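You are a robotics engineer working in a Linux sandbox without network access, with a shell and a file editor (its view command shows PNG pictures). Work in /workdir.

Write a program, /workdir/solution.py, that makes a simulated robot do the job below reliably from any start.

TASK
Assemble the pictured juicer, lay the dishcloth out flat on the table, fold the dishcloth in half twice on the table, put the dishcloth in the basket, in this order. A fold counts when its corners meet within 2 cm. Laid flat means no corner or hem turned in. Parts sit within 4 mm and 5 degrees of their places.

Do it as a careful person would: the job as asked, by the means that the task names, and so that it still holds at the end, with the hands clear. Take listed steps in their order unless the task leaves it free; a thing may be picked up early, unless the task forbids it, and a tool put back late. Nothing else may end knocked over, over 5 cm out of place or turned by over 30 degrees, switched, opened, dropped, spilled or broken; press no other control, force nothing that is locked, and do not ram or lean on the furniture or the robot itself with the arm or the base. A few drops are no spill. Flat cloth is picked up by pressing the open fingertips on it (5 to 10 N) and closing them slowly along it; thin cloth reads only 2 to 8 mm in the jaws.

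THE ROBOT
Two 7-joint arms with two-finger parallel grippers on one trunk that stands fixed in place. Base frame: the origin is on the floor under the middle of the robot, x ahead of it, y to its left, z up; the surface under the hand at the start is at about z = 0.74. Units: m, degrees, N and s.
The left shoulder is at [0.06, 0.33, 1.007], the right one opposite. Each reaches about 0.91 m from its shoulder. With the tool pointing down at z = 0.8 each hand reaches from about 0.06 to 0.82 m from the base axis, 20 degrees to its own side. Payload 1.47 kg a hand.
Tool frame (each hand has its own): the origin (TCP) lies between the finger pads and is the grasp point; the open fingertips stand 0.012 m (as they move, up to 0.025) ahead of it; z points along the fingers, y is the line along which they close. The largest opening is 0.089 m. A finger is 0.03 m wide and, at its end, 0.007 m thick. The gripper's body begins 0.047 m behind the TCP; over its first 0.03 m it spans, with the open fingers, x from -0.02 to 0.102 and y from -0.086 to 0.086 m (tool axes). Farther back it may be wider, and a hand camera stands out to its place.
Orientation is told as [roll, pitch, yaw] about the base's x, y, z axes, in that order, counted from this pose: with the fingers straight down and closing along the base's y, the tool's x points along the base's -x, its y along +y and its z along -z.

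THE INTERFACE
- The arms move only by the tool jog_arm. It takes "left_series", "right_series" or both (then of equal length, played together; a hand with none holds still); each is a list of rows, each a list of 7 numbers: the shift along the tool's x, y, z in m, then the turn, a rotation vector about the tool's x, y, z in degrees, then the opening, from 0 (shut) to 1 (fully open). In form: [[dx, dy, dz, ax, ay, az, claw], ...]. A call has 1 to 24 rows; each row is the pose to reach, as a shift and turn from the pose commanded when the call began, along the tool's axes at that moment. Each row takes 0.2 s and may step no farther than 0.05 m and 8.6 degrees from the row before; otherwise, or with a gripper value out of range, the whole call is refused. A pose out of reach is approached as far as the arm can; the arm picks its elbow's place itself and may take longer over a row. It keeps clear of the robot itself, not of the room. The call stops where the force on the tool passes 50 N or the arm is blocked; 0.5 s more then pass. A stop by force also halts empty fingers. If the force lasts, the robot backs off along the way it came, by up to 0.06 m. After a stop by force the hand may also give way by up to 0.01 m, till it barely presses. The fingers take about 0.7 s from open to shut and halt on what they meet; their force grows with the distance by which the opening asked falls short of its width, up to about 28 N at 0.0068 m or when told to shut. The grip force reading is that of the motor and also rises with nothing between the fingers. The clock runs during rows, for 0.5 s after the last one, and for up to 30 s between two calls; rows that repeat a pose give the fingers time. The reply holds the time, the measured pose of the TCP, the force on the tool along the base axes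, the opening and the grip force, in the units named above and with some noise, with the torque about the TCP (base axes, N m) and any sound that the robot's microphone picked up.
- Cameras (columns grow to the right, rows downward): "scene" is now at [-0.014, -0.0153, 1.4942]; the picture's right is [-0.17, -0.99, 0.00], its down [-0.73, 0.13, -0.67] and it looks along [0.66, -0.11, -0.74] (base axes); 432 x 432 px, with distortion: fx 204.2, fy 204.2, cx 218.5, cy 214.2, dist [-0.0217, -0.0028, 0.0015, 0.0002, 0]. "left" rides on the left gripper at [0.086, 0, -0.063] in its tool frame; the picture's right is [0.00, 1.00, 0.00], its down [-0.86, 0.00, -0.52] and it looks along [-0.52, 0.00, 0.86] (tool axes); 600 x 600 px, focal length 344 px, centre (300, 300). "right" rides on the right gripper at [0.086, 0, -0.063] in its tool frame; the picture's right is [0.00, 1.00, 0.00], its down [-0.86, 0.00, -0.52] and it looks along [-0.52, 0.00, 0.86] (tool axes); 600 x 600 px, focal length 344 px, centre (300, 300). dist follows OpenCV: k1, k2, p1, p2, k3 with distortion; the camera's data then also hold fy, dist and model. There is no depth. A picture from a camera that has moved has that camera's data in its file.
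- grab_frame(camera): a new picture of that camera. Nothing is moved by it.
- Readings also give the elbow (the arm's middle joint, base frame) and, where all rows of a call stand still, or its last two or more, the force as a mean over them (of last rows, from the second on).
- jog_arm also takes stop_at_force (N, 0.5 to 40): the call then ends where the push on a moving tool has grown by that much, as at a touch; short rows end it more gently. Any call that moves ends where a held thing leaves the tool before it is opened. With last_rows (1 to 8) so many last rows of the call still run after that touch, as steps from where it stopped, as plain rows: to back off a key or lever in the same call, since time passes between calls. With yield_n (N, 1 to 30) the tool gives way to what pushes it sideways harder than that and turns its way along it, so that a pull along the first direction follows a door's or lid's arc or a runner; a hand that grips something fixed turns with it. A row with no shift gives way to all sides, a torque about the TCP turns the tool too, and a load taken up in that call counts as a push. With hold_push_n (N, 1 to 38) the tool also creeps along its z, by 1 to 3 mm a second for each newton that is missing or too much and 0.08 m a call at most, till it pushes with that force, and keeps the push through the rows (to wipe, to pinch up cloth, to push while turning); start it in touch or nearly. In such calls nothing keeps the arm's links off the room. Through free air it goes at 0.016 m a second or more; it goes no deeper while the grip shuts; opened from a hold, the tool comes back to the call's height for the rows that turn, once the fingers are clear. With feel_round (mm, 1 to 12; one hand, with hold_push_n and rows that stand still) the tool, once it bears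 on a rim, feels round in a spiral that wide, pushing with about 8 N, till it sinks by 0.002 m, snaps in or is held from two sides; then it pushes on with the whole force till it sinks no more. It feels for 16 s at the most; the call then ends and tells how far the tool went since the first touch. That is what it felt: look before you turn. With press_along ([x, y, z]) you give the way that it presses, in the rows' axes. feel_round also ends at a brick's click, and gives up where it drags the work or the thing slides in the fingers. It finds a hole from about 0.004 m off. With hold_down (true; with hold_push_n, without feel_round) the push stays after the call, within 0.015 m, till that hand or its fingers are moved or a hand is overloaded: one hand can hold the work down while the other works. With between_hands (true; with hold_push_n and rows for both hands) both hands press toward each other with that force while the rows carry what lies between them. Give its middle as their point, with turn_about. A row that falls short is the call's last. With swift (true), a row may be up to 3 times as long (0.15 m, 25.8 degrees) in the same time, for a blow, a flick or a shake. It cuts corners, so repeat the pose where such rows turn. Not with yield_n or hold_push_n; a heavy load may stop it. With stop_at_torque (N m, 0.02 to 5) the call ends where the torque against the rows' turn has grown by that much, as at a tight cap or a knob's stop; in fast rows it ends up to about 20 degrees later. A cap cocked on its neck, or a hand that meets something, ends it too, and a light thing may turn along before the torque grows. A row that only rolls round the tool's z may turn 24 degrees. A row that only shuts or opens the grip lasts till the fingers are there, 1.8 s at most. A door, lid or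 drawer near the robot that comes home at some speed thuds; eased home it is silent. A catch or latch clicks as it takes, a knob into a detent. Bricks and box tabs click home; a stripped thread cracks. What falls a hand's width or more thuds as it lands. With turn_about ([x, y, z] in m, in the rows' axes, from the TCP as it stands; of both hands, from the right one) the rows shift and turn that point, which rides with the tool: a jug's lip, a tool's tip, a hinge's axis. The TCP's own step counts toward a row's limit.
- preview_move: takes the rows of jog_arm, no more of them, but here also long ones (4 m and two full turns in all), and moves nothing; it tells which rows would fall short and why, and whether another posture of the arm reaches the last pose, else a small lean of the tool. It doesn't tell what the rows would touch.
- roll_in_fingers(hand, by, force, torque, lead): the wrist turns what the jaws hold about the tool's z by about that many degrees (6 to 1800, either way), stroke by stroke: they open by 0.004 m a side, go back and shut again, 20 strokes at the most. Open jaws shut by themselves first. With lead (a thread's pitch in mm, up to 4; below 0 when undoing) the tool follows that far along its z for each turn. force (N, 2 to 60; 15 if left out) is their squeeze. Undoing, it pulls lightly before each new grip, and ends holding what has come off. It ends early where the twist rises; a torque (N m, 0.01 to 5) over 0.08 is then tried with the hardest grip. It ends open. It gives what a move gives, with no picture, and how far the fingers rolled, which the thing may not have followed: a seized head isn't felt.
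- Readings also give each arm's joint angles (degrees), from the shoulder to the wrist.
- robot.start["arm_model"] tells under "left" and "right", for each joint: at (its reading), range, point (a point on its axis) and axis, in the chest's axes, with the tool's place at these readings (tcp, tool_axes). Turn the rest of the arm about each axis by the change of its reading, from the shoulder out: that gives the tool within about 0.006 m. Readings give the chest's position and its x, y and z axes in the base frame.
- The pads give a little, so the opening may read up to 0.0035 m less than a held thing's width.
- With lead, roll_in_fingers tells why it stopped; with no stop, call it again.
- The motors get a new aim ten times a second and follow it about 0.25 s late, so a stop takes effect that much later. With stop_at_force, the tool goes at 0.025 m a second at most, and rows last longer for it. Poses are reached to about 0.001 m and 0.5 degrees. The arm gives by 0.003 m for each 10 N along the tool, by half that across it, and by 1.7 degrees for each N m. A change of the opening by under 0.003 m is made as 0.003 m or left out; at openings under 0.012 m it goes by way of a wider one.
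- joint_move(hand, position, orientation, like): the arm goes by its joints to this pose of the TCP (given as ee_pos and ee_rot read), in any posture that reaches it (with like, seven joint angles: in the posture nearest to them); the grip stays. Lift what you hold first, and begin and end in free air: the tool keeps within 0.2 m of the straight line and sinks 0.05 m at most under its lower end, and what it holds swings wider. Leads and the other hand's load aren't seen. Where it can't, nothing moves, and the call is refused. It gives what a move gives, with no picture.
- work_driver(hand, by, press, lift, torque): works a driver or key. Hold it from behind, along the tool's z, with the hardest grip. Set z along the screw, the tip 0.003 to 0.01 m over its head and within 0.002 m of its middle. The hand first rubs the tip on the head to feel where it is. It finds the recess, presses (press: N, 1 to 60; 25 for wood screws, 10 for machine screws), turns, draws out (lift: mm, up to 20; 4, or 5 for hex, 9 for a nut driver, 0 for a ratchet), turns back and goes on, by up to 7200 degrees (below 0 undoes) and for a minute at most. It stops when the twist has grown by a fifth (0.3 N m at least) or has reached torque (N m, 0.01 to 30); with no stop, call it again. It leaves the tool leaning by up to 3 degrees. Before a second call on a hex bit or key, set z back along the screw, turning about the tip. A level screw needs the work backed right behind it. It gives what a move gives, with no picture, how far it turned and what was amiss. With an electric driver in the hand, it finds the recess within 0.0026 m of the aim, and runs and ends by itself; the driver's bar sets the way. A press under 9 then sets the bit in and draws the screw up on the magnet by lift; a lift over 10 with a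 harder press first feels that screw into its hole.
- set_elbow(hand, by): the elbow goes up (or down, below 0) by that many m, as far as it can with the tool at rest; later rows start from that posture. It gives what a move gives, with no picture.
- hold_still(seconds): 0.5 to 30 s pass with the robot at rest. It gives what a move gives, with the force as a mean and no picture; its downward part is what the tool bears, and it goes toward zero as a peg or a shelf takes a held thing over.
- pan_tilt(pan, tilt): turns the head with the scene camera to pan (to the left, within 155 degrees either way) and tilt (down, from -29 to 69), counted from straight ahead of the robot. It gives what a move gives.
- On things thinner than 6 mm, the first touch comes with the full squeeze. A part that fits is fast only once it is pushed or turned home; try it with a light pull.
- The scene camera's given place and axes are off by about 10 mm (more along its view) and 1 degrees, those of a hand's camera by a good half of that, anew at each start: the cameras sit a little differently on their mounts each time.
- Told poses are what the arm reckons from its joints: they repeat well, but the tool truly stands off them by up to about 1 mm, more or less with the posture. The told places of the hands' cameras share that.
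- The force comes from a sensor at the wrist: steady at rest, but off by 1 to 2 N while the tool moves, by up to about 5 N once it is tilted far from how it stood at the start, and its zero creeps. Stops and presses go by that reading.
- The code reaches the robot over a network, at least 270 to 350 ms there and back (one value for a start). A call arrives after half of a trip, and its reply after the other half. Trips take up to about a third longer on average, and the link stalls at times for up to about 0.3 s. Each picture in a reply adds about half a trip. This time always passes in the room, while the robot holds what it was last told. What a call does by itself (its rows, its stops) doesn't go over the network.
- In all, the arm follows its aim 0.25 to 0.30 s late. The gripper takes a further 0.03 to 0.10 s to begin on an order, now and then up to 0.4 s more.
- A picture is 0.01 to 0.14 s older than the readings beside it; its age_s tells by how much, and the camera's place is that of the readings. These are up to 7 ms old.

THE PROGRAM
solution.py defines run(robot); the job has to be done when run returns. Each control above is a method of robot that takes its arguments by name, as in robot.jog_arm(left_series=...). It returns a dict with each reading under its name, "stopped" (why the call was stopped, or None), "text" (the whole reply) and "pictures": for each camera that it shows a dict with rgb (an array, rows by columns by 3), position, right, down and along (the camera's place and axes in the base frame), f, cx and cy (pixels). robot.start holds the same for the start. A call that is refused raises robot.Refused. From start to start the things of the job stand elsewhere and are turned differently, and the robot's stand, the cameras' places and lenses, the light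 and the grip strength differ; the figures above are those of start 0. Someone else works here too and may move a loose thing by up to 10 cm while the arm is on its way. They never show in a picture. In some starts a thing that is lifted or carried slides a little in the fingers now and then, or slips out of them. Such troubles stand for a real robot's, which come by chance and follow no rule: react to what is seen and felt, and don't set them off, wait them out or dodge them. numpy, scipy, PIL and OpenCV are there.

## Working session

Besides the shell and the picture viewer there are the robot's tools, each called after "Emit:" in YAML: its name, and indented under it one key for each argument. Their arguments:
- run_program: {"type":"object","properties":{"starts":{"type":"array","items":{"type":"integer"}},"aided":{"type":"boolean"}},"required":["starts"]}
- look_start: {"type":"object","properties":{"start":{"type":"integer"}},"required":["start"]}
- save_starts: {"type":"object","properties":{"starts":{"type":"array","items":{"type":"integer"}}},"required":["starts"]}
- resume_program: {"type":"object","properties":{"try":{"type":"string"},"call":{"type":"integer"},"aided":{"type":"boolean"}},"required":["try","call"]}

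Start 0 reads:
time_s: 0.0
left_ee_pos: [0.4531, 0.0942, 1.0487]
left_ee_rot: [0.0, 0.0, 0.1]
left_wrist_force: [0.0, 0.0, 0.0]
left_torque: [0.0, 0.0, 0.0]
left_grip_width: 0.0888
left_finger_force: 0.1
left_joint angles: [28.8, -4.1, 2.1, 108.1, 0.2, 76.1, -149.1]
left_elbow: [0.086, 0.3132, 1.3029]
right_ee_pos: [0.39, -0.25, 1.0863]
right_ee_rot: [0.0, -0.2, -0.1]
right_wrist_force: [0.0, 0.0, 0.0]
right_torque: [0.0, 0.0, 0.0]
right_grip_width: 0.0888
right_finger_force: 0.1
right_joint angles: [75.4, -41.3, -41.5, 121.5, -26.1, 91.5, -139.0]
right_elbow: [0.0531, -0.4971, 1.253]
chest position: [0.0001, 0.0, 1.0069]
chest axes: [[1.0, 0.0004, 0.0], [-0.0004, 1.0, 0.0], [0.0, 0.0, 1.0]]
head pan, tilt: [-9.8, 47.7]
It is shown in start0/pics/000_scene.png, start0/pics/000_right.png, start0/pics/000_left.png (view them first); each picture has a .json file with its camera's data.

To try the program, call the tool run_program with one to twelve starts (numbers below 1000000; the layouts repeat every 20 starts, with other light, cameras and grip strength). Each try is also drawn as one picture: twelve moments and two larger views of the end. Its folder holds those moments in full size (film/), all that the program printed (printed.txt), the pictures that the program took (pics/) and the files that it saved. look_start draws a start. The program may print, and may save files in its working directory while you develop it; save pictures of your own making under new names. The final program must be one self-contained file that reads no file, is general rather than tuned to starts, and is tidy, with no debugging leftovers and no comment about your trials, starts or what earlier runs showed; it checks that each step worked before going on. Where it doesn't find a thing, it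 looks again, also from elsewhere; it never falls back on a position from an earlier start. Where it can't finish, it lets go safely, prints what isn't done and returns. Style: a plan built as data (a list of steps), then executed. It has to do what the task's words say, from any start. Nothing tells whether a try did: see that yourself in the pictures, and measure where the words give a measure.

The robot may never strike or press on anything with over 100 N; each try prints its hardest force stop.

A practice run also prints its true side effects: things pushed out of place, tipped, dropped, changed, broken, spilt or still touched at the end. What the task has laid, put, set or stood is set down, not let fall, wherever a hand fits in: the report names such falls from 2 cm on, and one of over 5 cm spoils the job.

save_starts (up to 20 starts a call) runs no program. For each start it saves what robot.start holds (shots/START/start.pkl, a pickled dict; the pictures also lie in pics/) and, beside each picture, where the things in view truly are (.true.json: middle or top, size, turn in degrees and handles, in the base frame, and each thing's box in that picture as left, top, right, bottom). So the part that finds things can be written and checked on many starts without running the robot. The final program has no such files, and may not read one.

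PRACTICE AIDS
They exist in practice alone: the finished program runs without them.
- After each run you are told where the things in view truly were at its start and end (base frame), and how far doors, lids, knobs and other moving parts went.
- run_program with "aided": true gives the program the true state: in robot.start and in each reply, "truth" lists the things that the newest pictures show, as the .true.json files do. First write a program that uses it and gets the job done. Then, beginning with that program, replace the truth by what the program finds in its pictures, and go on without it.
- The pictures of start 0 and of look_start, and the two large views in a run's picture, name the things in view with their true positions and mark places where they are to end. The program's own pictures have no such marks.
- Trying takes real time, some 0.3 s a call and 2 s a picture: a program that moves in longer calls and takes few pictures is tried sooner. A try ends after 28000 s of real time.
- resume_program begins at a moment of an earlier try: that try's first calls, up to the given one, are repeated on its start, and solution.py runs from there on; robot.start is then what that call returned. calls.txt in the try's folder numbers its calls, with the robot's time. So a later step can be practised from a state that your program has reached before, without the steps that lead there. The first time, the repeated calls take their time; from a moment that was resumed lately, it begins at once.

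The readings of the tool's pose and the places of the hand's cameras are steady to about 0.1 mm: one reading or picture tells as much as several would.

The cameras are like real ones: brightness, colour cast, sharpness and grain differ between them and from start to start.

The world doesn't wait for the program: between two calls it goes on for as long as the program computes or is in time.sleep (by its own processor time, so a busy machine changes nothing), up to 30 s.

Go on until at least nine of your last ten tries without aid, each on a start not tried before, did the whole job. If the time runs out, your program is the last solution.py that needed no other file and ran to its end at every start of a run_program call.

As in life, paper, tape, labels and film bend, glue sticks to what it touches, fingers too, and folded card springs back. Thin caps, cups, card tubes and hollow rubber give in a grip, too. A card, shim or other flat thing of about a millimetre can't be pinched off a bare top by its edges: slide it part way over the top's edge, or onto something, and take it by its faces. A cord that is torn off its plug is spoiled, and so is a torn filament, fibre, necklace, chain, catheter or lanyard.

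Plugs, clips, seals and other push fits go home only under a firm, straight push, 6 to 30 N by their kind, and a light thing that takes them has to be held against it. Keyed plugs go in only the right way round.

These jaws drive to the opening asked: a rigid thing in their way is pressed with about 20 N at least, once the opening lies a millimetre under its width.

```bash
cd /workdir; ls -laR . | head -50; cat start0/pics/*.json; nproc; free -g; python3 -c "import numpy, scipy, cv2, PIL; print(numpy.__version__, scipy.__version__, cv2.__version__, PIL.__version__)"; python3 --version; pip list 2>/dev/null
```

```text
.:
total 16
drwxr-xr-x  4 agent agent 4096 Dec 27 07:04 .
drwxr-xr-x 22 root  root  4096 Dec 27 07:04 ..
drwxr-xr-x  2 agent agent 4096 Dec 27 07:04 pics
drwxr-xr-x  3 agent agent 4096 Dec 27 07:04 start0

./pics:
total 8
drwxr-xr-x 2 agent agent 4096 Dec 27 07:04 .
drwxr-xr-x 4 agent agent 4096 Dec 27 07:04 ..

./start0:
total 12
drwxr-xr-x 3 agent agent 4096 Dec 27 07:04 .
drwxr-xr-x 4 agent agent 4096 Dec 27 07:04 ..
drwxr-xr-x 2 agent agent 4096 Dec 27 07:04 pics

./start0/pics:
total 1248
drwxr-xr-x 2 agent agent   4096 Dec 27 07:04 .
drwxr-xr-x 3 agent agent   4096 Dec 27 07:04 ..
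-rw-r--r-- 1 agent agent    192 Jan  1  1970 000_left.json
-rw-r--r-- 1 agent agent 504652 Jan  1  1970 000_left.png
-rw-r--r-- 1 agent agent    196 Jan  1  1970 000_right.json
-rw-r--r-- 1 agent agent 500062 Jan  1  1970 000_right.png
-rw-r--r-- 1 agent agent    279 Jan  1  1970 000_scene.json
-rw-r--r-- 1 agent agent 244640 Jan  1  1970 000_scene.png
{"position": [0.3669, 0.095, 1.1127], "right": [-0.0009, 1.0, 0.0008], "down": [0.856, 0.0004, 0.5171], "along": [0.5171, 0.0011, -0.856], "f": 343.8, "cx": 300.0, "cy": 300.0, "age_s": 0.042}{"position": [0.3041, -0.2508, 1.1495], "right": [0.0015, 1.0, 0.0002], "down": [0.8536, -0.0014, 0.5208], "along": [0.5208, -0.0006, -0.8536], "f": 343.8, "cx": 300.0, "cy": 300.0, "age_s": 0.04}{"position": [-0.014, -0.0153, 1.4942], "right": [-0.1699, -0.9855, 0.0], "down": [-0.7283, 0.1256, -0.6736], "along": [0.6638, -0.1144, -0.7391], "f": 204.2, "cx": 218.5, "cy": 214.2, "fy": 204.2, "dist": [-0.0217, -0.0028, 0.0015, 0.0002, 0], "model": "radial", "age_s": 0.048}2
               total        used        free      shared  buff/cache   available
Mem:               3           0           3           0           0           3
Swap:              0           0           0
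2.3.5 1.16.1 4.12.0 12.3.0
Python 3.13.15
```

View /workdir/start0/pics/000_scene.png

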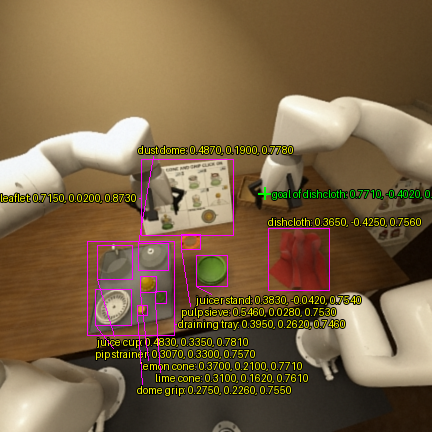

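View /workdir/start0/pics/000_right.png

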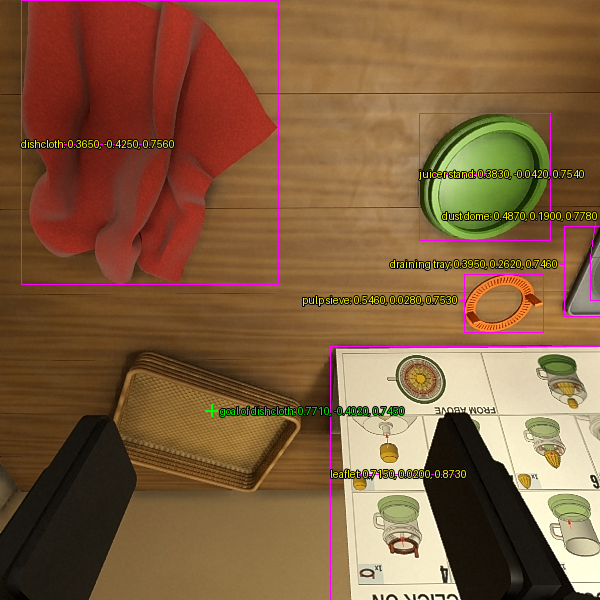

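View /workdir/start0/pics/000_left.png

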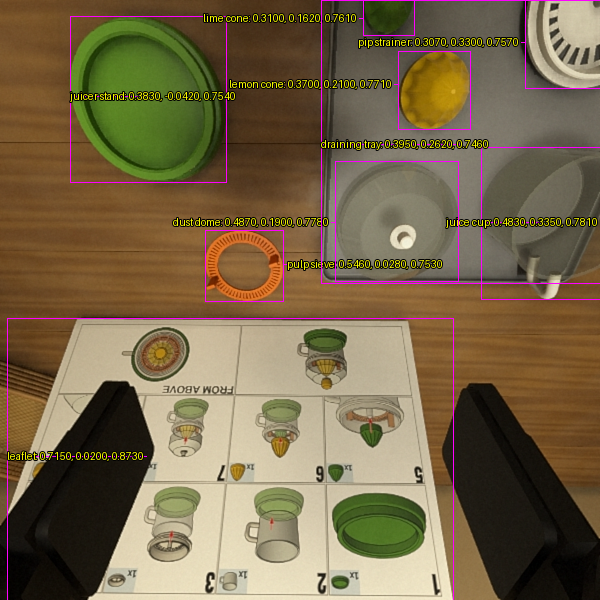

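Emit:
save_starts:
  starts: [0,1,2,3,4,5,6,7,8,9,10,11,12,13,14,15,16,17,18,19]

```text
shots/0: start.pkl, pics/000_scene.true.json, pics/000_right.true.json, pics/000_left.true.json
shots/1: start.pkl, pics/000_scene.true.json, pics/000_right.true.json, pics/000_left.true.json
shots/2: start.pkl, pics/000_scene.true.json, pics/000_right.true.json, pics/000_left.true.json
shots/3: start.pkl, pics/000_scene.true.json, pics/000_right.true.json, pics/000_left.true.json
shots/4: start.pkl, pics/000_scene.true.json, pics/000_right.true.json, pics/000_left.true.json
shots/5: start.pkl, pics/000_scene.true.json, pics/000_right.true.json, pics/000_left.true.json
shots/6: start.pkl, pics/000_scene.true.json, pics/000_right.true.json, pics/000_left.true.json
shots/7: start.pkl, pics/000_scene.true.json, pics/000_right.true.json, pics/000_left.true.json
shots/8: start.pkl, pics/000_scene.true.json, pics/000_right.true.json, pics/000_left.true.json
shots/9: start.pkl, pics/000_scene.true.json, pics/000_right.true.json, pics/000_left.true.json
shots/10: start.pkl, pics/000_scene.true.json, pics/000_right.true.json, pics/000_left.true.json
shots/11: start.pkl, pics/000_scene.true.json, pics/000_right.true.json, pics/000_left.true.json
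shots/12: start.pkl, pics/000_scene.true.json, pics/000_right.true.json, pics/000_left.true.json
shots/13: start.pkl, pics/000_scene.true.json, pics/000_right.true.json, pics/000_left.true.json
shots/14: start.pkl, pics/000_scene.true.json, pics/000_right.true.json, pics/000_left.true.json
shots/15: start.pkl, pics/000_scene.true.json, pics/000_right.true.json, pics/000_left.true.json
shots/16: start.pkl, pics/000_scene.true.json, pics/000_right.true.json, pics/000_left.true.json
shots/17: start.pkl, pics/000_scene.true.json, pics/000_right.true.json, pics/000_left.true.json
shots/18: start.pkl, pics/000_scene.true.json, pics/000_right.true.json, pics/000_left.true.json
shots/19: start.pkl, pics/000_scene.true.json, pics/000_right.true.json, pics/000_left.true.json
```

```bash
cd /workdir; ls shots/0 shots/0/pics; cat shots/0/pics/000_scene.true.json; echo; python3 -c "
import pickle
s=pickle.load(open('shots/0/start.pkl','rb'))
for k,v in s.items():
    if k=='pictures':
        for c,p in v.items(): print(c,{a:(b if a!='rgb' else b.shape) for a,b in p.items()})
    else: print(k,repr(v))
"
```

```text
shots/0:
pics
start.pkl

shots/0/pics:
000_left.json
000_left.png
000_left.true.json
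000_right.json
000_right.png
000_right.true.json
000_scene.json
000_scene.png
000_scene.true.json
{"time_s": 0.0, "things": [{"name": "juicer stand", "centre": [0.383, -0.042, 0.754], "size": [0.132, 0.132, 0.028], "yaw": -106.0, "tilt": 0, "foot_top_z": [0.74, 0.768], "box": [196, 255, 227, 286]}, {"name": "juice cup", "centre": [0.483, 0.335, 0.781], "size": [0.147, 0.111, 0.075], "yaw": 10.0, "tilt": 0, "foot_top_z": [0.744, 0.819], "handles": [[0.548, 0.347, 0.789]], "box": [97, 245, 132, 279]}, {"name": "pip strainer", "centre": [0.307, 0.33, 0.757], "size": [0.12, 0.12, 0.026], "yaw": -90.0, "tilt": 0, "foot_top_z": [0.744, 0.77], "box": [95, 289, 131, 325]}, {"name": "pulp sieve", "centre": [0.546, 0.028, 0.753], "size": [0.09, 0.09, 0.026], "yaw": 111.0, "tilt": 0, "foot_top_z": [0.74, 0.766], "box": [181, 234, 200, 249]}, {"name": "lemon cone", "centre": [0.37, 0.21, 0.771], "size": [0.058, 0.058, 0.054], "yaw": -90.0, "tilt": 0, "foot_top_z": [0.744, 0.798], "box": [140, 276, 156, 292]}, {"name": "dust dome", "centre": [0.487, 0.19, 0.778], "size": [0.119, 0.119, 0.069], "yaw": -90.0, "tilt": 0, "foot_top_z": [0.744, 0.813], "box": [138, 243, 168, 270]}, {"name": "lime cone", "centre": [0.31, 0.162, 0.761], "size": [0.038, 0.038, 0.034], "yaw": -90.0, "tilt": 0, "foot_top_z": [0.744, 0.778], "box": [155, 291, 166, 303]}, {"name": "dome grip", "centre": [0.275, 0.226, 0.755], "size": [0.029, 0.029, 0.023], "yaw": -90.0, "tilt": 0, "foot_top_z": [0.744, 0.767], "box": [137, 305, 147, 315]}, {"name": "dishcloth", "centre": [0.365, -0.425, 0.756], "corners": [[0.22, -0.468, 0.751], [0.464, -0.54, 0.743], [0.507, -0.399, 0.747], [0.329, -0.265, 0.741]], "top_z": 0.797, "own_corners": [[0.492, -0.39, 0.741], [0.434, -0.548, 0.741], [0.263, -0.408, 0.741], [0.329, -0.265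, 0.741]], "lies_open": 0.42, "box": [268, 228, 329, 290]}, {"name": "table", "top": [0.585, 0.165, 0.74], "size": [1.92, 0.78], "yaw": 90.0}, {"name": "linen tray", "top": [0.771, -0.402, 0.745], "size": [0.254, 0.204], "yaw": -116.0}, {"name": "leaflet", "centre": [0.715, 0.02, 0.873], "size": [0.42, 0.193, 0.265], "yaw": -90.0, "tilt": 0, "foot_top_z": [0.74, 1.005], "box": [141, 159, 233, 235]}, {"name": "draining tray", "centre": [0.395, 0.262, 0.746], "size": [0.29, 0.33, 0.012], "yaw": -90.0, "tilt": 0, "foot_top_z": [0.74, 0.752], "box": [87, 241, 174, 335]}]}
stopped None
text 'time_s: 0.0\nleft_ee_pos: [0.4531, 0.0942, 1.0487]\nleft_ee_rot: [0.0, 0.0, 0.1]\nleft_wrist_force: [0.0, 0.0, 0.0]\nleft_torque: [0.0, 0.0, 0.0]\nleft_grip_width: 0.0888\nleft_finger_force: 0.1\nleft_joint angles: [28.8, -4.1, 2.1, 108.1, 0.2, 76.1, -149.1]\nleft_elbow: [0.086, 0.3132, 1.3029]\nright_ee_pos: [0.39, -0.25, 1.0863]\nright_ee_rot: [0.0, -0.2, -0.1]\nright_wrist_force: [0.0, 0.0, 0.0]\nright_torque: [0.0, 0.0, 0.0]\nright_grip_width: 0.0888\nright_finger_force: 0.1\nright_joint angles: [75.4, -41.3, -41.5, 121.5, -26.1, 91.5, -139.0]\nright_elbow: [0.0531, -0.4971, 1.253]\nchest position: [0.0001, 0.0, 1.0069]\nchest axes: [[1.0, 0.0004, 0.0], [-0.0004, 1.0, 0.0], [0.0, 0.0, 1.0]]\nhead pan, tilt: [-9.8, 47.7]'
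time_s 0.0
left_ee_pos [0.4531, 0.0942, 1.0487]
left_ee_rot [0.0, 0.0, 0.1]
left_wrist_force [0.0, 0.0, 0.0]
left_torque [0.0, 0.0, 0.0]
left_grip_width 0.0888
left_finger_force 0.1
left_joint angles [28.8, -4.1, 2.1, 108.1, 0.2, 76.1, -149.1]
left_elbow [0.086, 0.3132, 1.3029]
right_ee_pos [0.39, -0.25, 1.0863]
right_ee_rot [0.0, -0.2, -0.1]
right_wrist_force [0.0, 0.0, 0.0]
right_torque [0.0, 0.0, 0.0]
right_grip_width 0.0888
right_finger_force 0.1
right_joint angles [75.4, -41.3, -41.5, 121.5, -26.1, 91.5, -139.0]
right_elbow [0.0531, -0.4971, 1.253]
chest position [0.0001, 0.0, 1.0069]
chest axes [[1.0, 0.0004, 0.0], [-0.0004, 1.0, 0.0], [0.0, 0.0, 1.0]]
head pan, tilt [-9.8, 47.7]
scene {'position': array([-0.014 , -0.0153,  1.4942]), 'right': array([-0.1699, -0.9855,  0.    ]), 'down': array([-0.7283,  0.1256, -0.6736]), 'along': array([ 0.6638, -0.1144, -0.7391]), 'f': 204.2, 'cx': 218.5, 'cy': 214.2, 'fy': 204.2, 'dist': array([-0.0217, -0.0028,  0.0015,  0.0002,  0.    ]), 'model': 'radial', 'age_s': 0.048, 'rgb': (432, 432, 3)}
right {'position': array([ 0.3041, -0.2508,  1.1495]), 'right': array([1.5e-03, 1.0e+00, 2.0e-04]), 'down': array([ 0.8536, -0.0014,  0.5208]), 'along': array([ 5.208e-01, -6.000e-04, -8.536e-01]), 'f': 343.8, 'cx': 300.0, 'cy': 300.0, 'age_s': 0.04, 'rgb': (600, 600, 3)}
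left {'position': array([0.3669, 0.095 , 1.1127]), 'right': array([-9.e-04,  1.e+00,  8.e-04]), 'down': array([8.560e-01, 4.000e-04, 5.171e-01]), 'along': array([ 0.5171,  0.0011, -0.856 ]), 'f': 343.8, 'cx': 300.0, 'cy': 300.0, 'age_s': 0.042, 'rgb': (600, 600, 3)}
arm_model {'left': {'at': [28.75, -4.1, 2.13, 108.05, 0.16, 76.06, -149.13], 'range': [[-175.0, 175.0], [-116.0, 118.0], [-175.0, 175.0], [-3.0, 181.0], [-175.0, 175.0], [-95.0, 178.0], [-175.0, 175.0]], 'point': [[0.06, 0.33, 0.0], [0.06, 0.33, 0.0], [0.0417, 0.3401, 0.2923], [0.0866, 0.3132, 0.296], [0.3879, 0.133, 0.2886], [0.3879, 0.133, 0.2886], [0.4532, 0.0941, 0.1916]], 'axis': [[0.0, 0.0, -1.0], [0.4811, 0.8767, 0.0], [0.0626, -0.0344, -0.9974], [0.5132, 0.8583, 0.0026], [-0.8333, 0.4975, 0.2413], [0.5126, 0.8586, -0.0001], [0.0003, -0.0001, 1.0]], 'slides': [False, False, False, False, False, False, False], 'tcp': [0.4531, 0.0941, 0.0418], 'tool_axes': [[-1.0, -0.0006, 0.0003], [-0.0006, 1.0, 0.0001], [-0.0003, 0.0001, -1.0]]}, 'right': {'at': [75.37, -41.28, -41.49, 121.45, -26.09, 91.53, -138.97], 'range': [[-175.0, 175.0], [-116.0, 118.0], [-175.0, 175.0], [-3.0, 181.0], [-175.0, 175.0], [-95.0, 178.0], [-175.0, 175.0]], 'point': [[0.06, -0.33, 0.0], [0.06, -0.33, 0.0], [0.0112, -0.517, 0.2202], [0.0523, -0.4972, 0.2461], [0.3316, -0.2998, 0.3259], [0.3316, -0.2998, 0.3259], [0.3894, -0.2501, 0.2291]], 'axis': [[0.0, 0.0, 1.0], [-0.9676, 0.2525, 0.0], [-0.1666, -0.6383, 0.7515], [-0.599, 0.6709, 0.437], [0.755, 0.655, 0.0294], [-0.6552, 0.7554, -0.0029], [0.0038, -0.0005, -1.0]], 'slides': [False, False, False, False, False, False, False], 'tcp': [0.3899, -0.2501, 0.0793], 'tool_axes': [[-1.0, 0.0016, -0.0038], [0.0016, 1.0, -0.0005], [0.0038, -0.0005, -1.0]]}}
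```

```bash
cd /workdir; mkdir -p v; python3 -c "
import cv2, numpy as np
for b in range(0,20,10):
    ims=[]
    for i in range(b,b+10):
        im=cv2.imread(f'shots/{i}/pics/000_scene.png')[110:380,:]
        im=cv2.resize(im,None,fx=1.5,fy=1.5,interpolation=cv2.INTER_CUBIC)
        cv2.putText(im,str(i),(5,25),0,0.9,(255,255,255),2)
        ims.append(im)
    ims+= [ims[0]*0]*2
    cv2.imwrite(f'v/scenes{b}.png',np.vstack([np.hstack(ims[k:k+3]) for k in range(0,12,3)]))
"
```

```text
(no output)
```

View /workdir/v/scenes0.png

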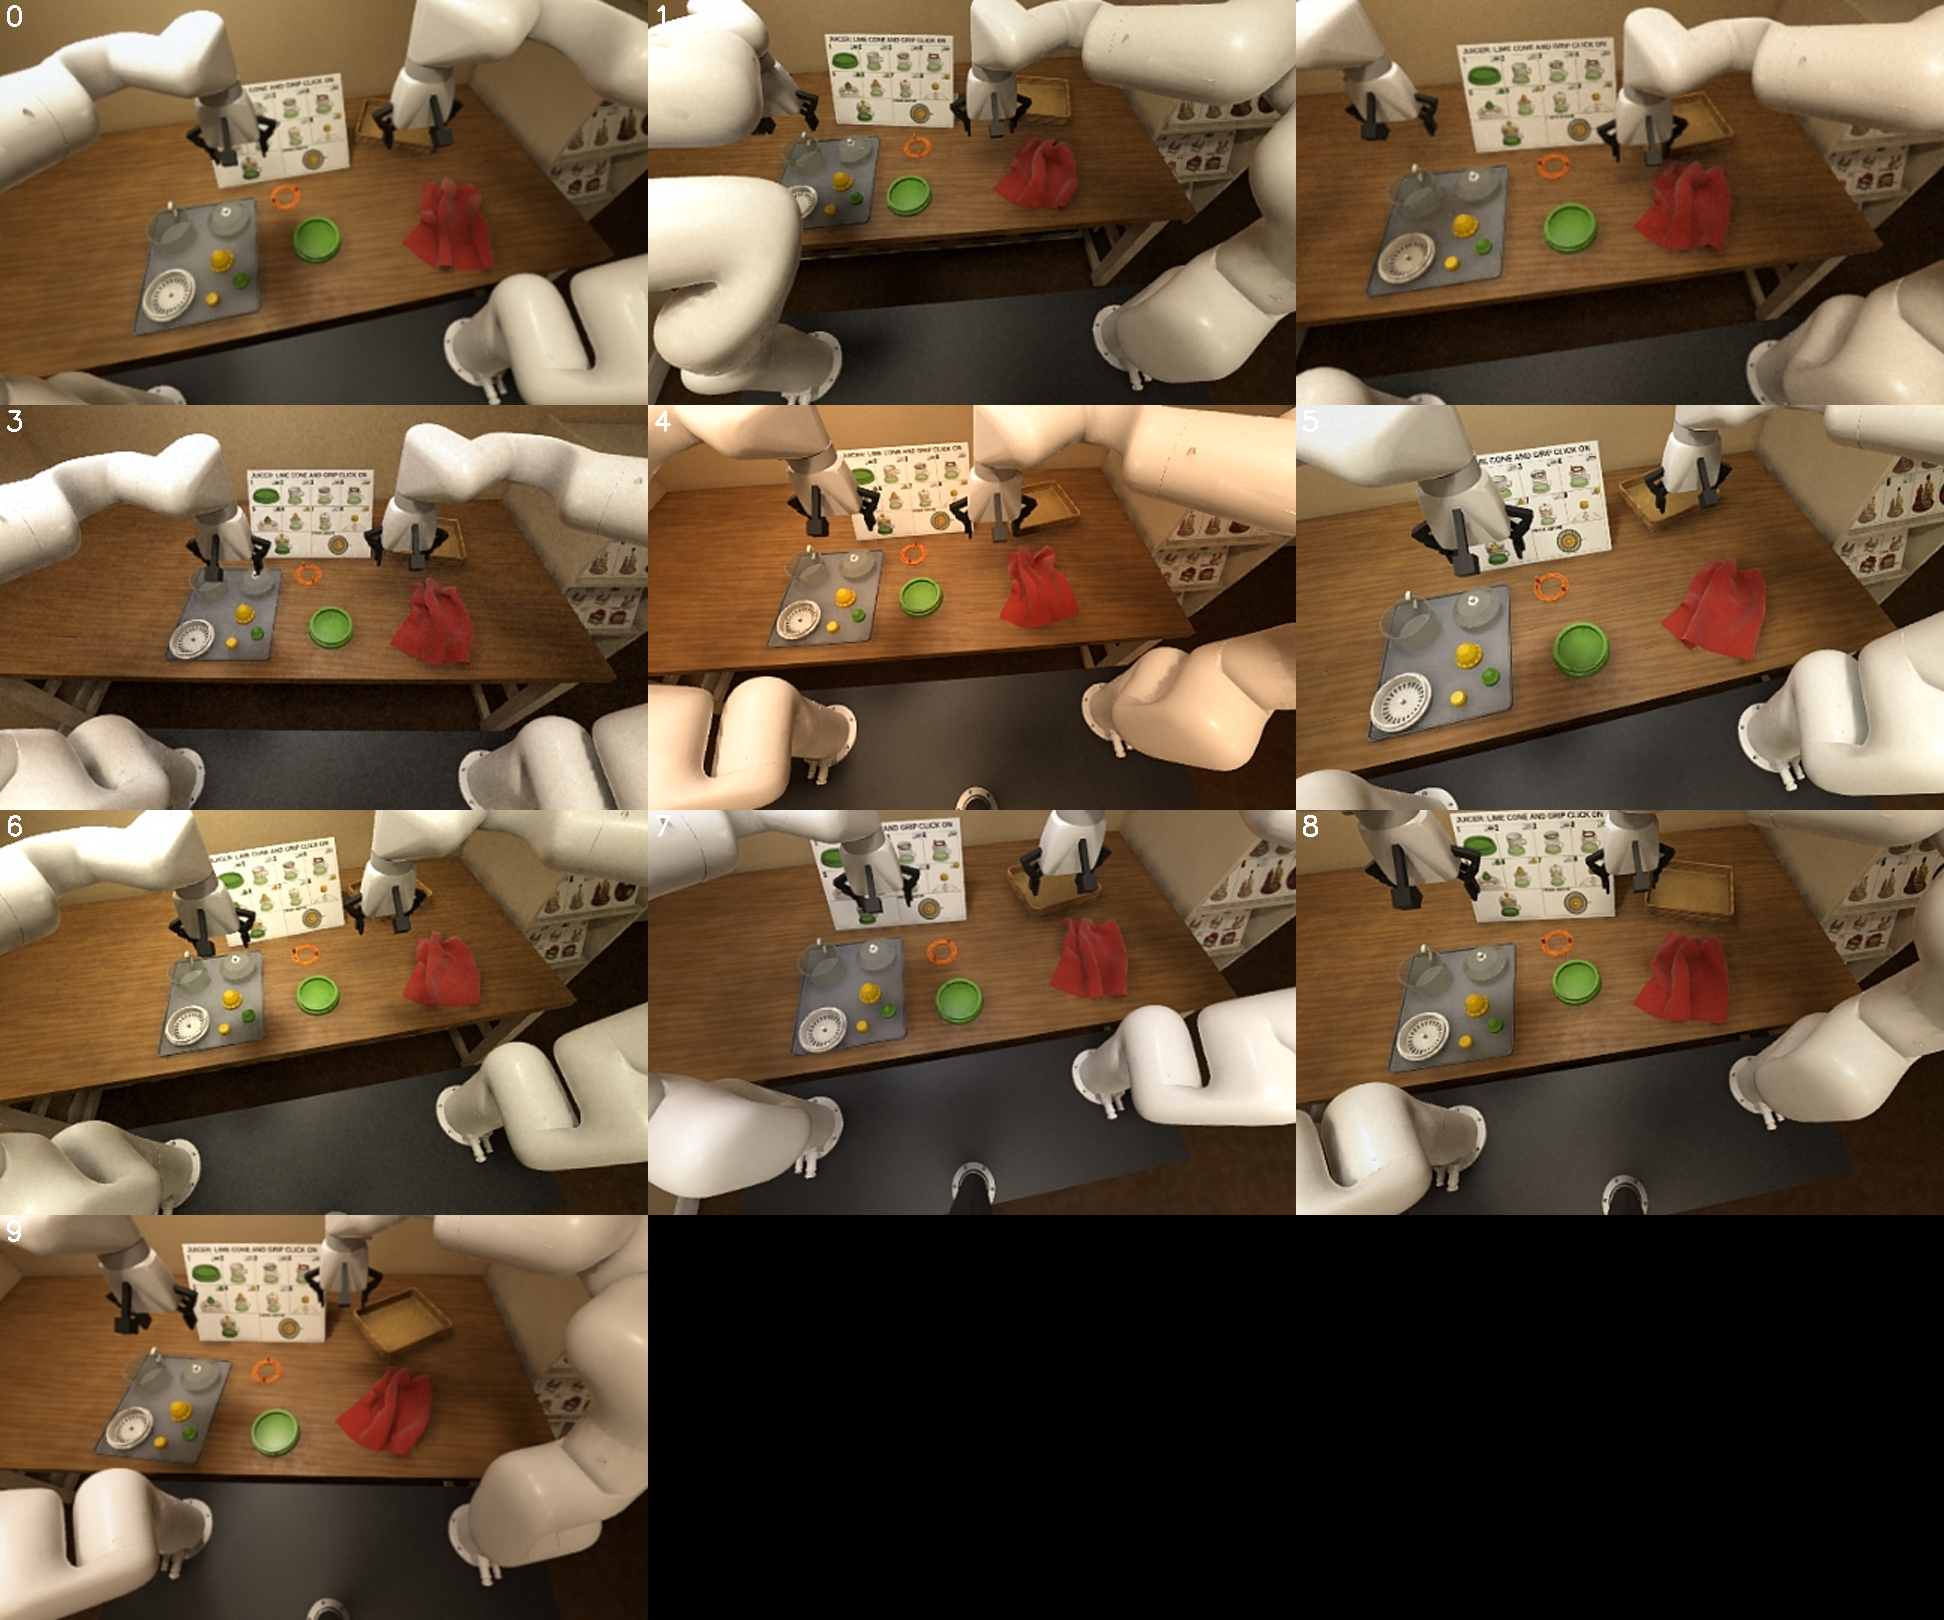

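View /workdir/v/scenes10.png

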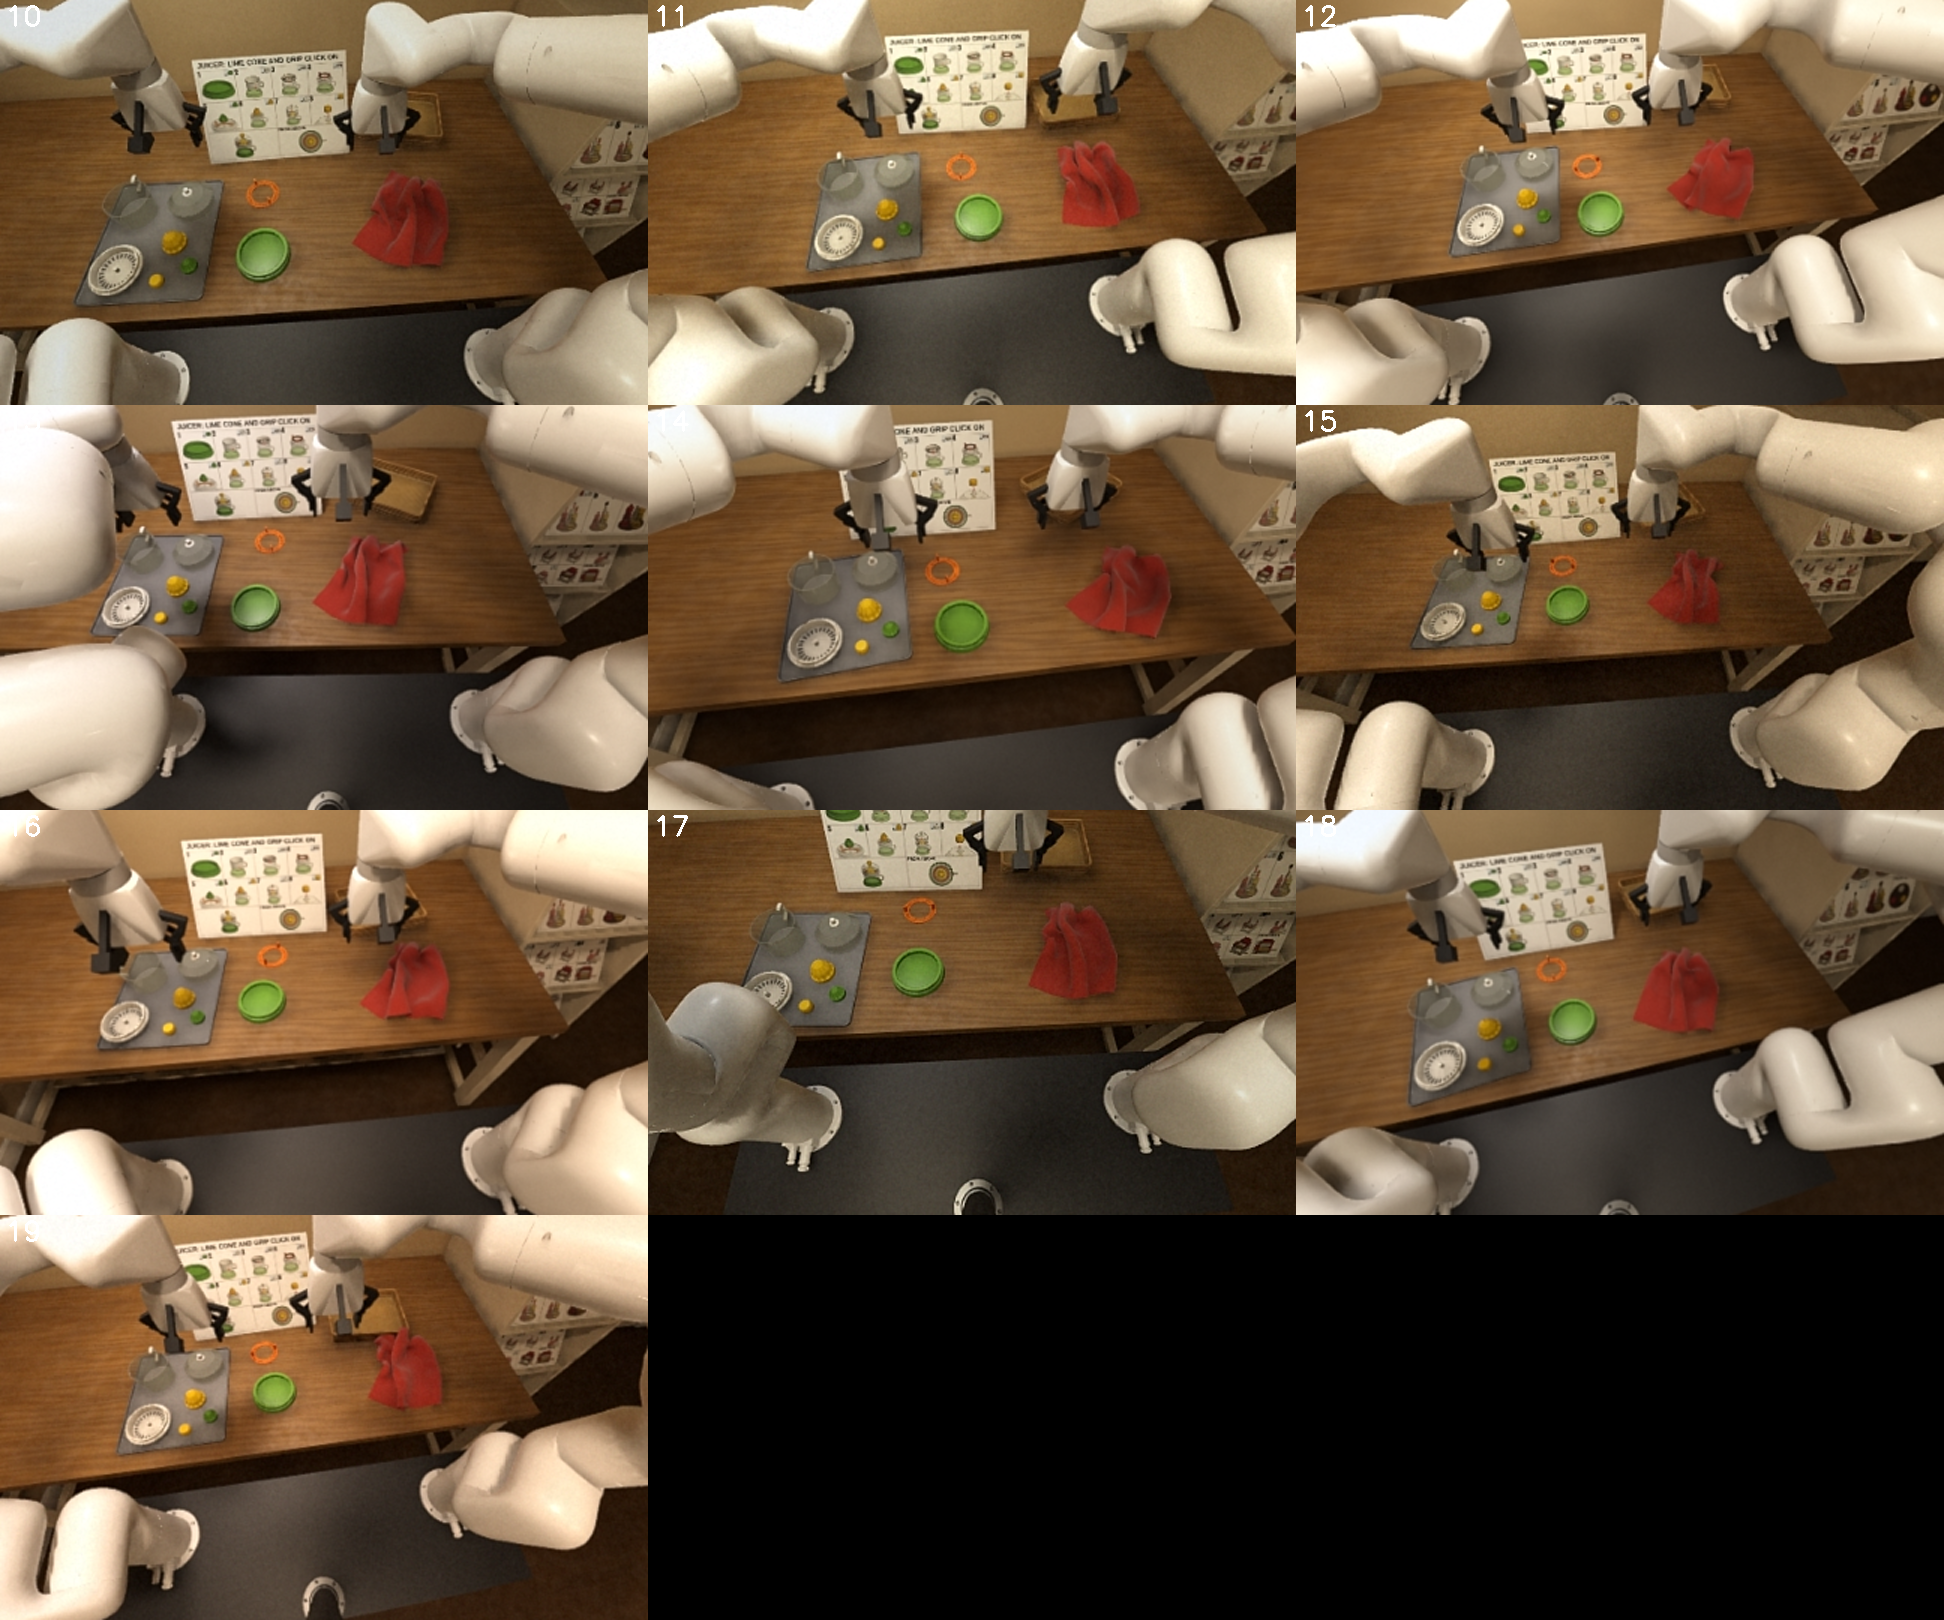

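```bash
cd /workdir; python3 -c "
import json
for i in range(20):
    d=json.load(open(f'shots/{i}/pics/000_scene.true.json'))
    print(i)
    for t in d['things']:
        c=t.get('centre',t.get('top'))
        print('  ',t['name'][:13].ljust(13),c,t.get('size',''),t.get('yaw',''),t.get('tilt','') or '',t.get('lies_open',''))
" | head -130
```

```text
0
   juicer stand  [0.383, -0.042, 0.754] [0.132, 0.132, 0.028] -106.0  
   juice cup     [0.483, 0.335, 0.781] [0.147, 0.111, 0.075] 10.0  
   pip strainer  [0.307, 0.33, 0.757] [0.12, 0.12, 0.026] -90.0  
   pulp sieve    [0.546, 0.028, 0.753] [0.09, 0.09, 0.026] 111.0  
   lemon cone    [0.37, 0.21, 0.771] [0.058, 0.058, 0.054] -90.0  
   dust dome     [0.487, 0.19, 0.778] [0.119, 0.119, 0.069] -90.0  
   lime cone     [0.31, 0.162, 0.761] [0.038, 0.038, 0.034] -90.0  
   dome grip     [0.275, 0.226, 0.755] [0.029, 0.029, 0.023] -90.0  
   dishcloth     [0.365, -0.425, 0.756]    0.42
   table         [0.585, 0.165, 0.74] [1.92, 0.78] 90.0  
   linen tray    [0.771, -0.402, 0.745] [0.254, 0.204] -116.0  
   leaflet       [0.715, 0.02, 0.873] [0.42, 0.193, 0.265] -90.0  
   draining tray [0.395, 0.262, 0.746] [0.29, 0.33, 0.012] -90.0  
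1
   juicer stand  [0.458, 0.15, 0.754] [0.132, 0.132, 0.028] 21.0  
   juice cup     [0.63, 0.48, 0.781] [0.147, 0.111, 0.075] 11.0  
   pip strainer  [0.454, 0.47, 0.757] [0.12, 0.12, 0.026] -89.0  
   pulp sieve    [0.651, 0.135, 0.753] [0.09, 0.09, 0.026] 15.0  
   lemon cone    [0.52, 0.352, 0.771] [0.058, 0.058, 0.054] -89.0  
   dust dome     [0.637, 0.335, 0.778] [0.119, 0.119, 0.069] -89.0  
   lime cone     [0.461, 0.302, 0.761] [0.038, 0.038, 0.034] -89.0  
   dome grip     [0.425, 0.366, 0.755] [0.029, 0.029, 0.023] -89.0  
   dishcloth     [0.515, -0.263, 0.755]    0.44
   table         [0.735, 0.315, 0.74] [1.92, 0.78] 90.0  
   draining tray [0.544, 0.404, 0.746] [0.29, 0.33, 0.012] -89.0  
   leaflet       [0.855, 0.208, 0.873] [0.42, 0.193, 0.265] -98.0  
2
   juicer stand  [0.43, 0.047, 0.754] [0.132, 0.132, 0.028] -60.0  
   juice cup     [0.573, 0.429, 0.781] [0.147, 0.111, 0.075] 12.0  
   pip strainer  [0.398, 0.419, 0.757] [0.12, 0.12, 0.026] -88.0  
   pulp sieve    [0.64, 0.087, 0.753] [0.09, 0.09, 0.026] 80.0  
   lemon cone    [0.464, 0.301, 0.771] [0.058, 0.058, 0.054] -88.0  
   dust dome     [0.582, 0.284, 0.778] [0.119, 0.119, 0.069] -88.0  
   lime cone     [0.405, 0.251, 0.761] [0.038, 0.038, 0.034] -88.0  
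   dome grip     [0.369, 0.314, 0.755] [0.029, 0.029, 0.023] -88.0  
   dishcloth     [0.467, -0.27, 0.755]    0.45
   table         [0.685, 0.265, 0.74] [1.92, 0.78] 90.0  
   linen tray    [0.742, -0.302, 0.745] [0.254, 0.204] -81.0  
   draining tray [0.488, 0.353, 0.746] [0.29, 0.33, 0.012] -88.0  
   leaflet       [0.81, 0.099, 0.873] [0.42, 0.193, 0.265] -91.0  
   basket        [0.742, -0.302, 0.76] [0.264, 0.214, 0.04] -81.0  
3
   juicer stand  [0.431, 0.0, 0.754] [0.132, 0.132, 0.028] -69.0  
   juice cup     [0.583, 0.385, 0.781] [0.147, 0.111, 0.075] 10.0  
   pip strainer  [0.388, 0.391, 0.757] [0.12, 0.12, 0.026] 116.0  
   pulp sieve    [0.639, 0.078, 0.753] [0.09, 0.09, 0.026] -153.0  
   lemon cone    [0.47, 0.26, 0.771] [0.058, 0.058, 0.054] -90.0  
   dust dome     [0.587, 0.24, 0.778] [0.119, 0.119, 0.069] -90.0  
   lime cone     [0.41, 0.212, 0.761] [0.038, 0.038, 0.034] -90.0  
   dome grip     [0.375, 0.276, 0.755] [0.029, 0.029, 0.023] -90.0  
   dishcloth     [0.461, -0.316, 0.755]    0.42
   table         [0.685, 0.215, 0.74] [1.92, 0.78] 90.0  
   linen tray    [0.8, -0.346, 0.745] [0.254, 0.204] -98.0  
   draining tray [0.495, 0.312, 0.746] [0.29, 0.33, 0.012] -90.0  
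4
   juicer stand  [0.409, 0.132, 0.754] [0.132, 0.132, 0.028] -135.0  
   juice cup     [0.533, 0.485, 0.781] [0.147, 0.111, 0.075] 10.0  
   pip strainer  [0.357, 0.48, 0.757] [0.12, 0.12, 0.026] -90.0  
   pulp sieve    [0.586, 0.166, 0.753] [0.09, 0.09, 0.026] 167.0  
   lemon cone    [0.42, 0.36, 0.771] [0.058, 0.058, 0.054] -90.0  
   dust dome     [0.537, 0.34, 0.778] [0.119, 0.119, 0.069] -90.0  
   lime cone     [0.36, 0.312, 0.761] [0.038, 0.038, 0.034] -90.0  
   dome grip     [0.325, 0.376, 0.755] [0.029, 0.029, 0.023] -90.0  
   dishcloth     [0.435, -0.23, 0.756]    0.42
   table         [0.635, 0.315, 0.74] [1.92, 0.78] 90.0  
   linen tray    [0.765, -0.295, 0.745] [0.254, 0.204] -77.0  
   draining tray [0.445, 0.412, 0.746] [0.29, 0.33, 0.012] -90.0  
   leaflet       [0.767, 0.165, 0.873] [0.42, 0.193, 0.265] -88.0  
5
   juicer stand  [0.329, 0.007, 0.754] [0.132, 0.132, 0.028] 159.0  
   juice cup     [0.483, 0.385, 0.781] [0.147, 0.111, 0.075] 10.0  
   pip strainer  [0.296, 0.394, 0.757] [0.12, 0.12, 0.026] -15.0  
   pulp sieve    [0.526, 0.058, 0.753] [0.09, 0.09, 0.026] 56.0  
   lemon cone    [0.37, 0.26, 0.771] [0.058, 0.058, 0.054] -90.0  
   dust dome     [0.487, 0.24, 0.778] [0.119, 0.119, 0.069] -90.0  
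   lime cone     [0.31, 0.212, 0.761] [0.038, 0.038, 0.034] -90.0  
   dome grip     [0.275, 0.276, 0.755] [0.029, 0.029, 0.023] -90.0  
   dishcloth     [0.371, -0.365, 0.751]    0.45
   table         [0.585, 0.215, 0.74] [1.92, 0.78] 90.0  
   linen tray    [0.793, -0.354, 0.745] [0.254, 0.204] -73.0  
   draining tray [0.395, 0.312, 0.746] [0.29, 0.33, 0.012] -90.0  
   leaflet       [0.714, 0.083, 0.873] [0.42, 0.193, 0.265] -91.0  
   basket        [0.793, -0.354, 0.76] [0.264, 0.214, 0.04] -73.0  
6
   juicer stand  [0.442, -0.045, 0.754] [0.132, 0.132, 0.028] -112.0  
   juice cup     [0.583, 0.335, 0.781] [0.147, 0.111, 0.075] 10.0  
   pip strainer  [0.407, 0.33, 0.757] [0.12, 0.12, 0.026] -90.0  
   pulp sieve    [0.615, -0.029, 0.753] [0.09, 0.09, 0.026] -109.0  
   lemon cone    [0.47, 0.21, 0.771] [0.058, 0.058, 0.054] -90.0  
   dust dome     [0.587, 0.19, 0.778] [0.119, 0.119, 0.069] -90.0  
   lime cone     [0.41, 0.162, 0.761] [0.038, 0.038, 0.034] -90.0  
   dome grip     [0.375, 0.226, 0.755] [0.029, 0.029, 0.023] -90.0  
   dishcloth     [0.471, -0.455, 0.75]    0.45
   table         [0.685, 0.165, 0.74] [1.92, 0.78] 90.0  
   linen tray    [0.85, -0.393, 0.745] [0.254, 0.204] -72.0  
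   draining tray [0.495, 0.262, 0.746] [0.29, 0.33, 0.012] -90.0  
   leaflet       [0.809, 0.028, 0.873] [0.42, 0.193, 0.265] -86.0  
7
   juicer stand  [0.309, -0.029, 0.754] [0.132, 0.132, 0.028] -41.0  
   juice cup     [0.483, 0.335, 0.781] [0.147, 0.111, 0.075] 10.0  
   pip strainer  [0.285, 0.326, 0.757] [0.12, 0.12, 0.026] -76.0  
   pulp sieve    [0.484, 0.0, 0.753] [0.09, 0.09, 0.026] 141.0  
   lemon cone    [0.37, 0.21, 0.771] [0.058, 0.058, 0.054] -90.0  
   dust dome     [0.487, 0.19, 0.778] [0.119, 0.119, 0.069] -90.0  
   lime cone     [0.31, 0.162, 0.761] [0.038, 0.038, 0.034] -90.0  
   dome grip     [0.275, 0.226, 0.755] [0.029, 0.029, 0.023] -90.0  
   dishcloth     [0.393, -0.446, 0.753]    0.44
   table         [0.585, 0.165, 0.74] [1.92, 0.78] 90.0  
   linen tray    [0.698, -0.414, 0.745] [0.254, 0.204] -78.0  
   leaflet       [0.705, 0.111, 0.873] [0.42, 0.193, 0.265] -94.0  
   draining tray [0.395, 0.262, 0.746] [0.29, 0.33, 0.012] -90.0  
8
   juicer stand  [0.386, 0.048, 0.754] [0.132, 0.132, 0.028] -89.0  
   juice cup     [0.471, 0.43, 0.781] [0.147, 0.111, 0.075] 10.0  
   pip strainer  [0.295, 0.425, 0.757] [0.12, 0.12, 0.026] -90.0  
   pulp sieve    [0.53, 0.093, 0.753] [0.09, 0.09, 0.026] 83.0  
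   lemon cone    [0.357, 0.305, 0.771] [0.058, 0.058, 0.054] -90.0  
   dust dome     [0.474, 0.285, 0.778] [0.119, 0.119, 0.069] -90.0  
   lime cone     [0.297, 0.257, 0.761] [0.038, 0.038, 0.034] -90.0  
   dome grip     [0.262, 0.322, 0.755] [0.029, 0.029, 0.023] -90.0  
   dishcloth     [0.362, -0.259, 0.752]    0.47
   table         [0.585, 0.265, 0.74] [1.92, 0.78] 90.0  
   linen tray    [0.656, -0.336, 0.745] [0.254, 0.204] -109.0  
   draining tray [0.383, 0.357, 0.746] [0.29, 0.33, 0.012] -90.0  
   leaflet       [0.718, 0.111, 0.873] [0.42, 0.193, 0.265] -96.0  
   basket        [0.656, -0.336, 0.76] [0.264, 0.214, 0.04] -109.0  
9
   juicer stand  [0.295, 0.149, 0.754] [0.132, 0.132, 0.028] 10.0  
   juice cup     [0.473, 0.539, 0.781] [0.147, 0.111, 0.075] 5.0  Traceback (most recent call last):
  File "<string>", line 8, in <module>
    print('  ',t['name'][:13].ljust(13),c,t.get('size',''),t.get('yaw',''),t.get('tilt','') or '',t.get('lies_open',''))
    ~~~~~^^^^^^^^^^^^^^^^^^^^^^^^^^^^^^^^^^^^^^^^^^^^^^^^^^^^^^^^^^^^^^^^^^^^^^^^^^^^^^^^^^^^^^^^^^^^^^^^^^^^^^^^^^^^^^^
BrokenPipeError: [Errno 32] Broken pipe
```

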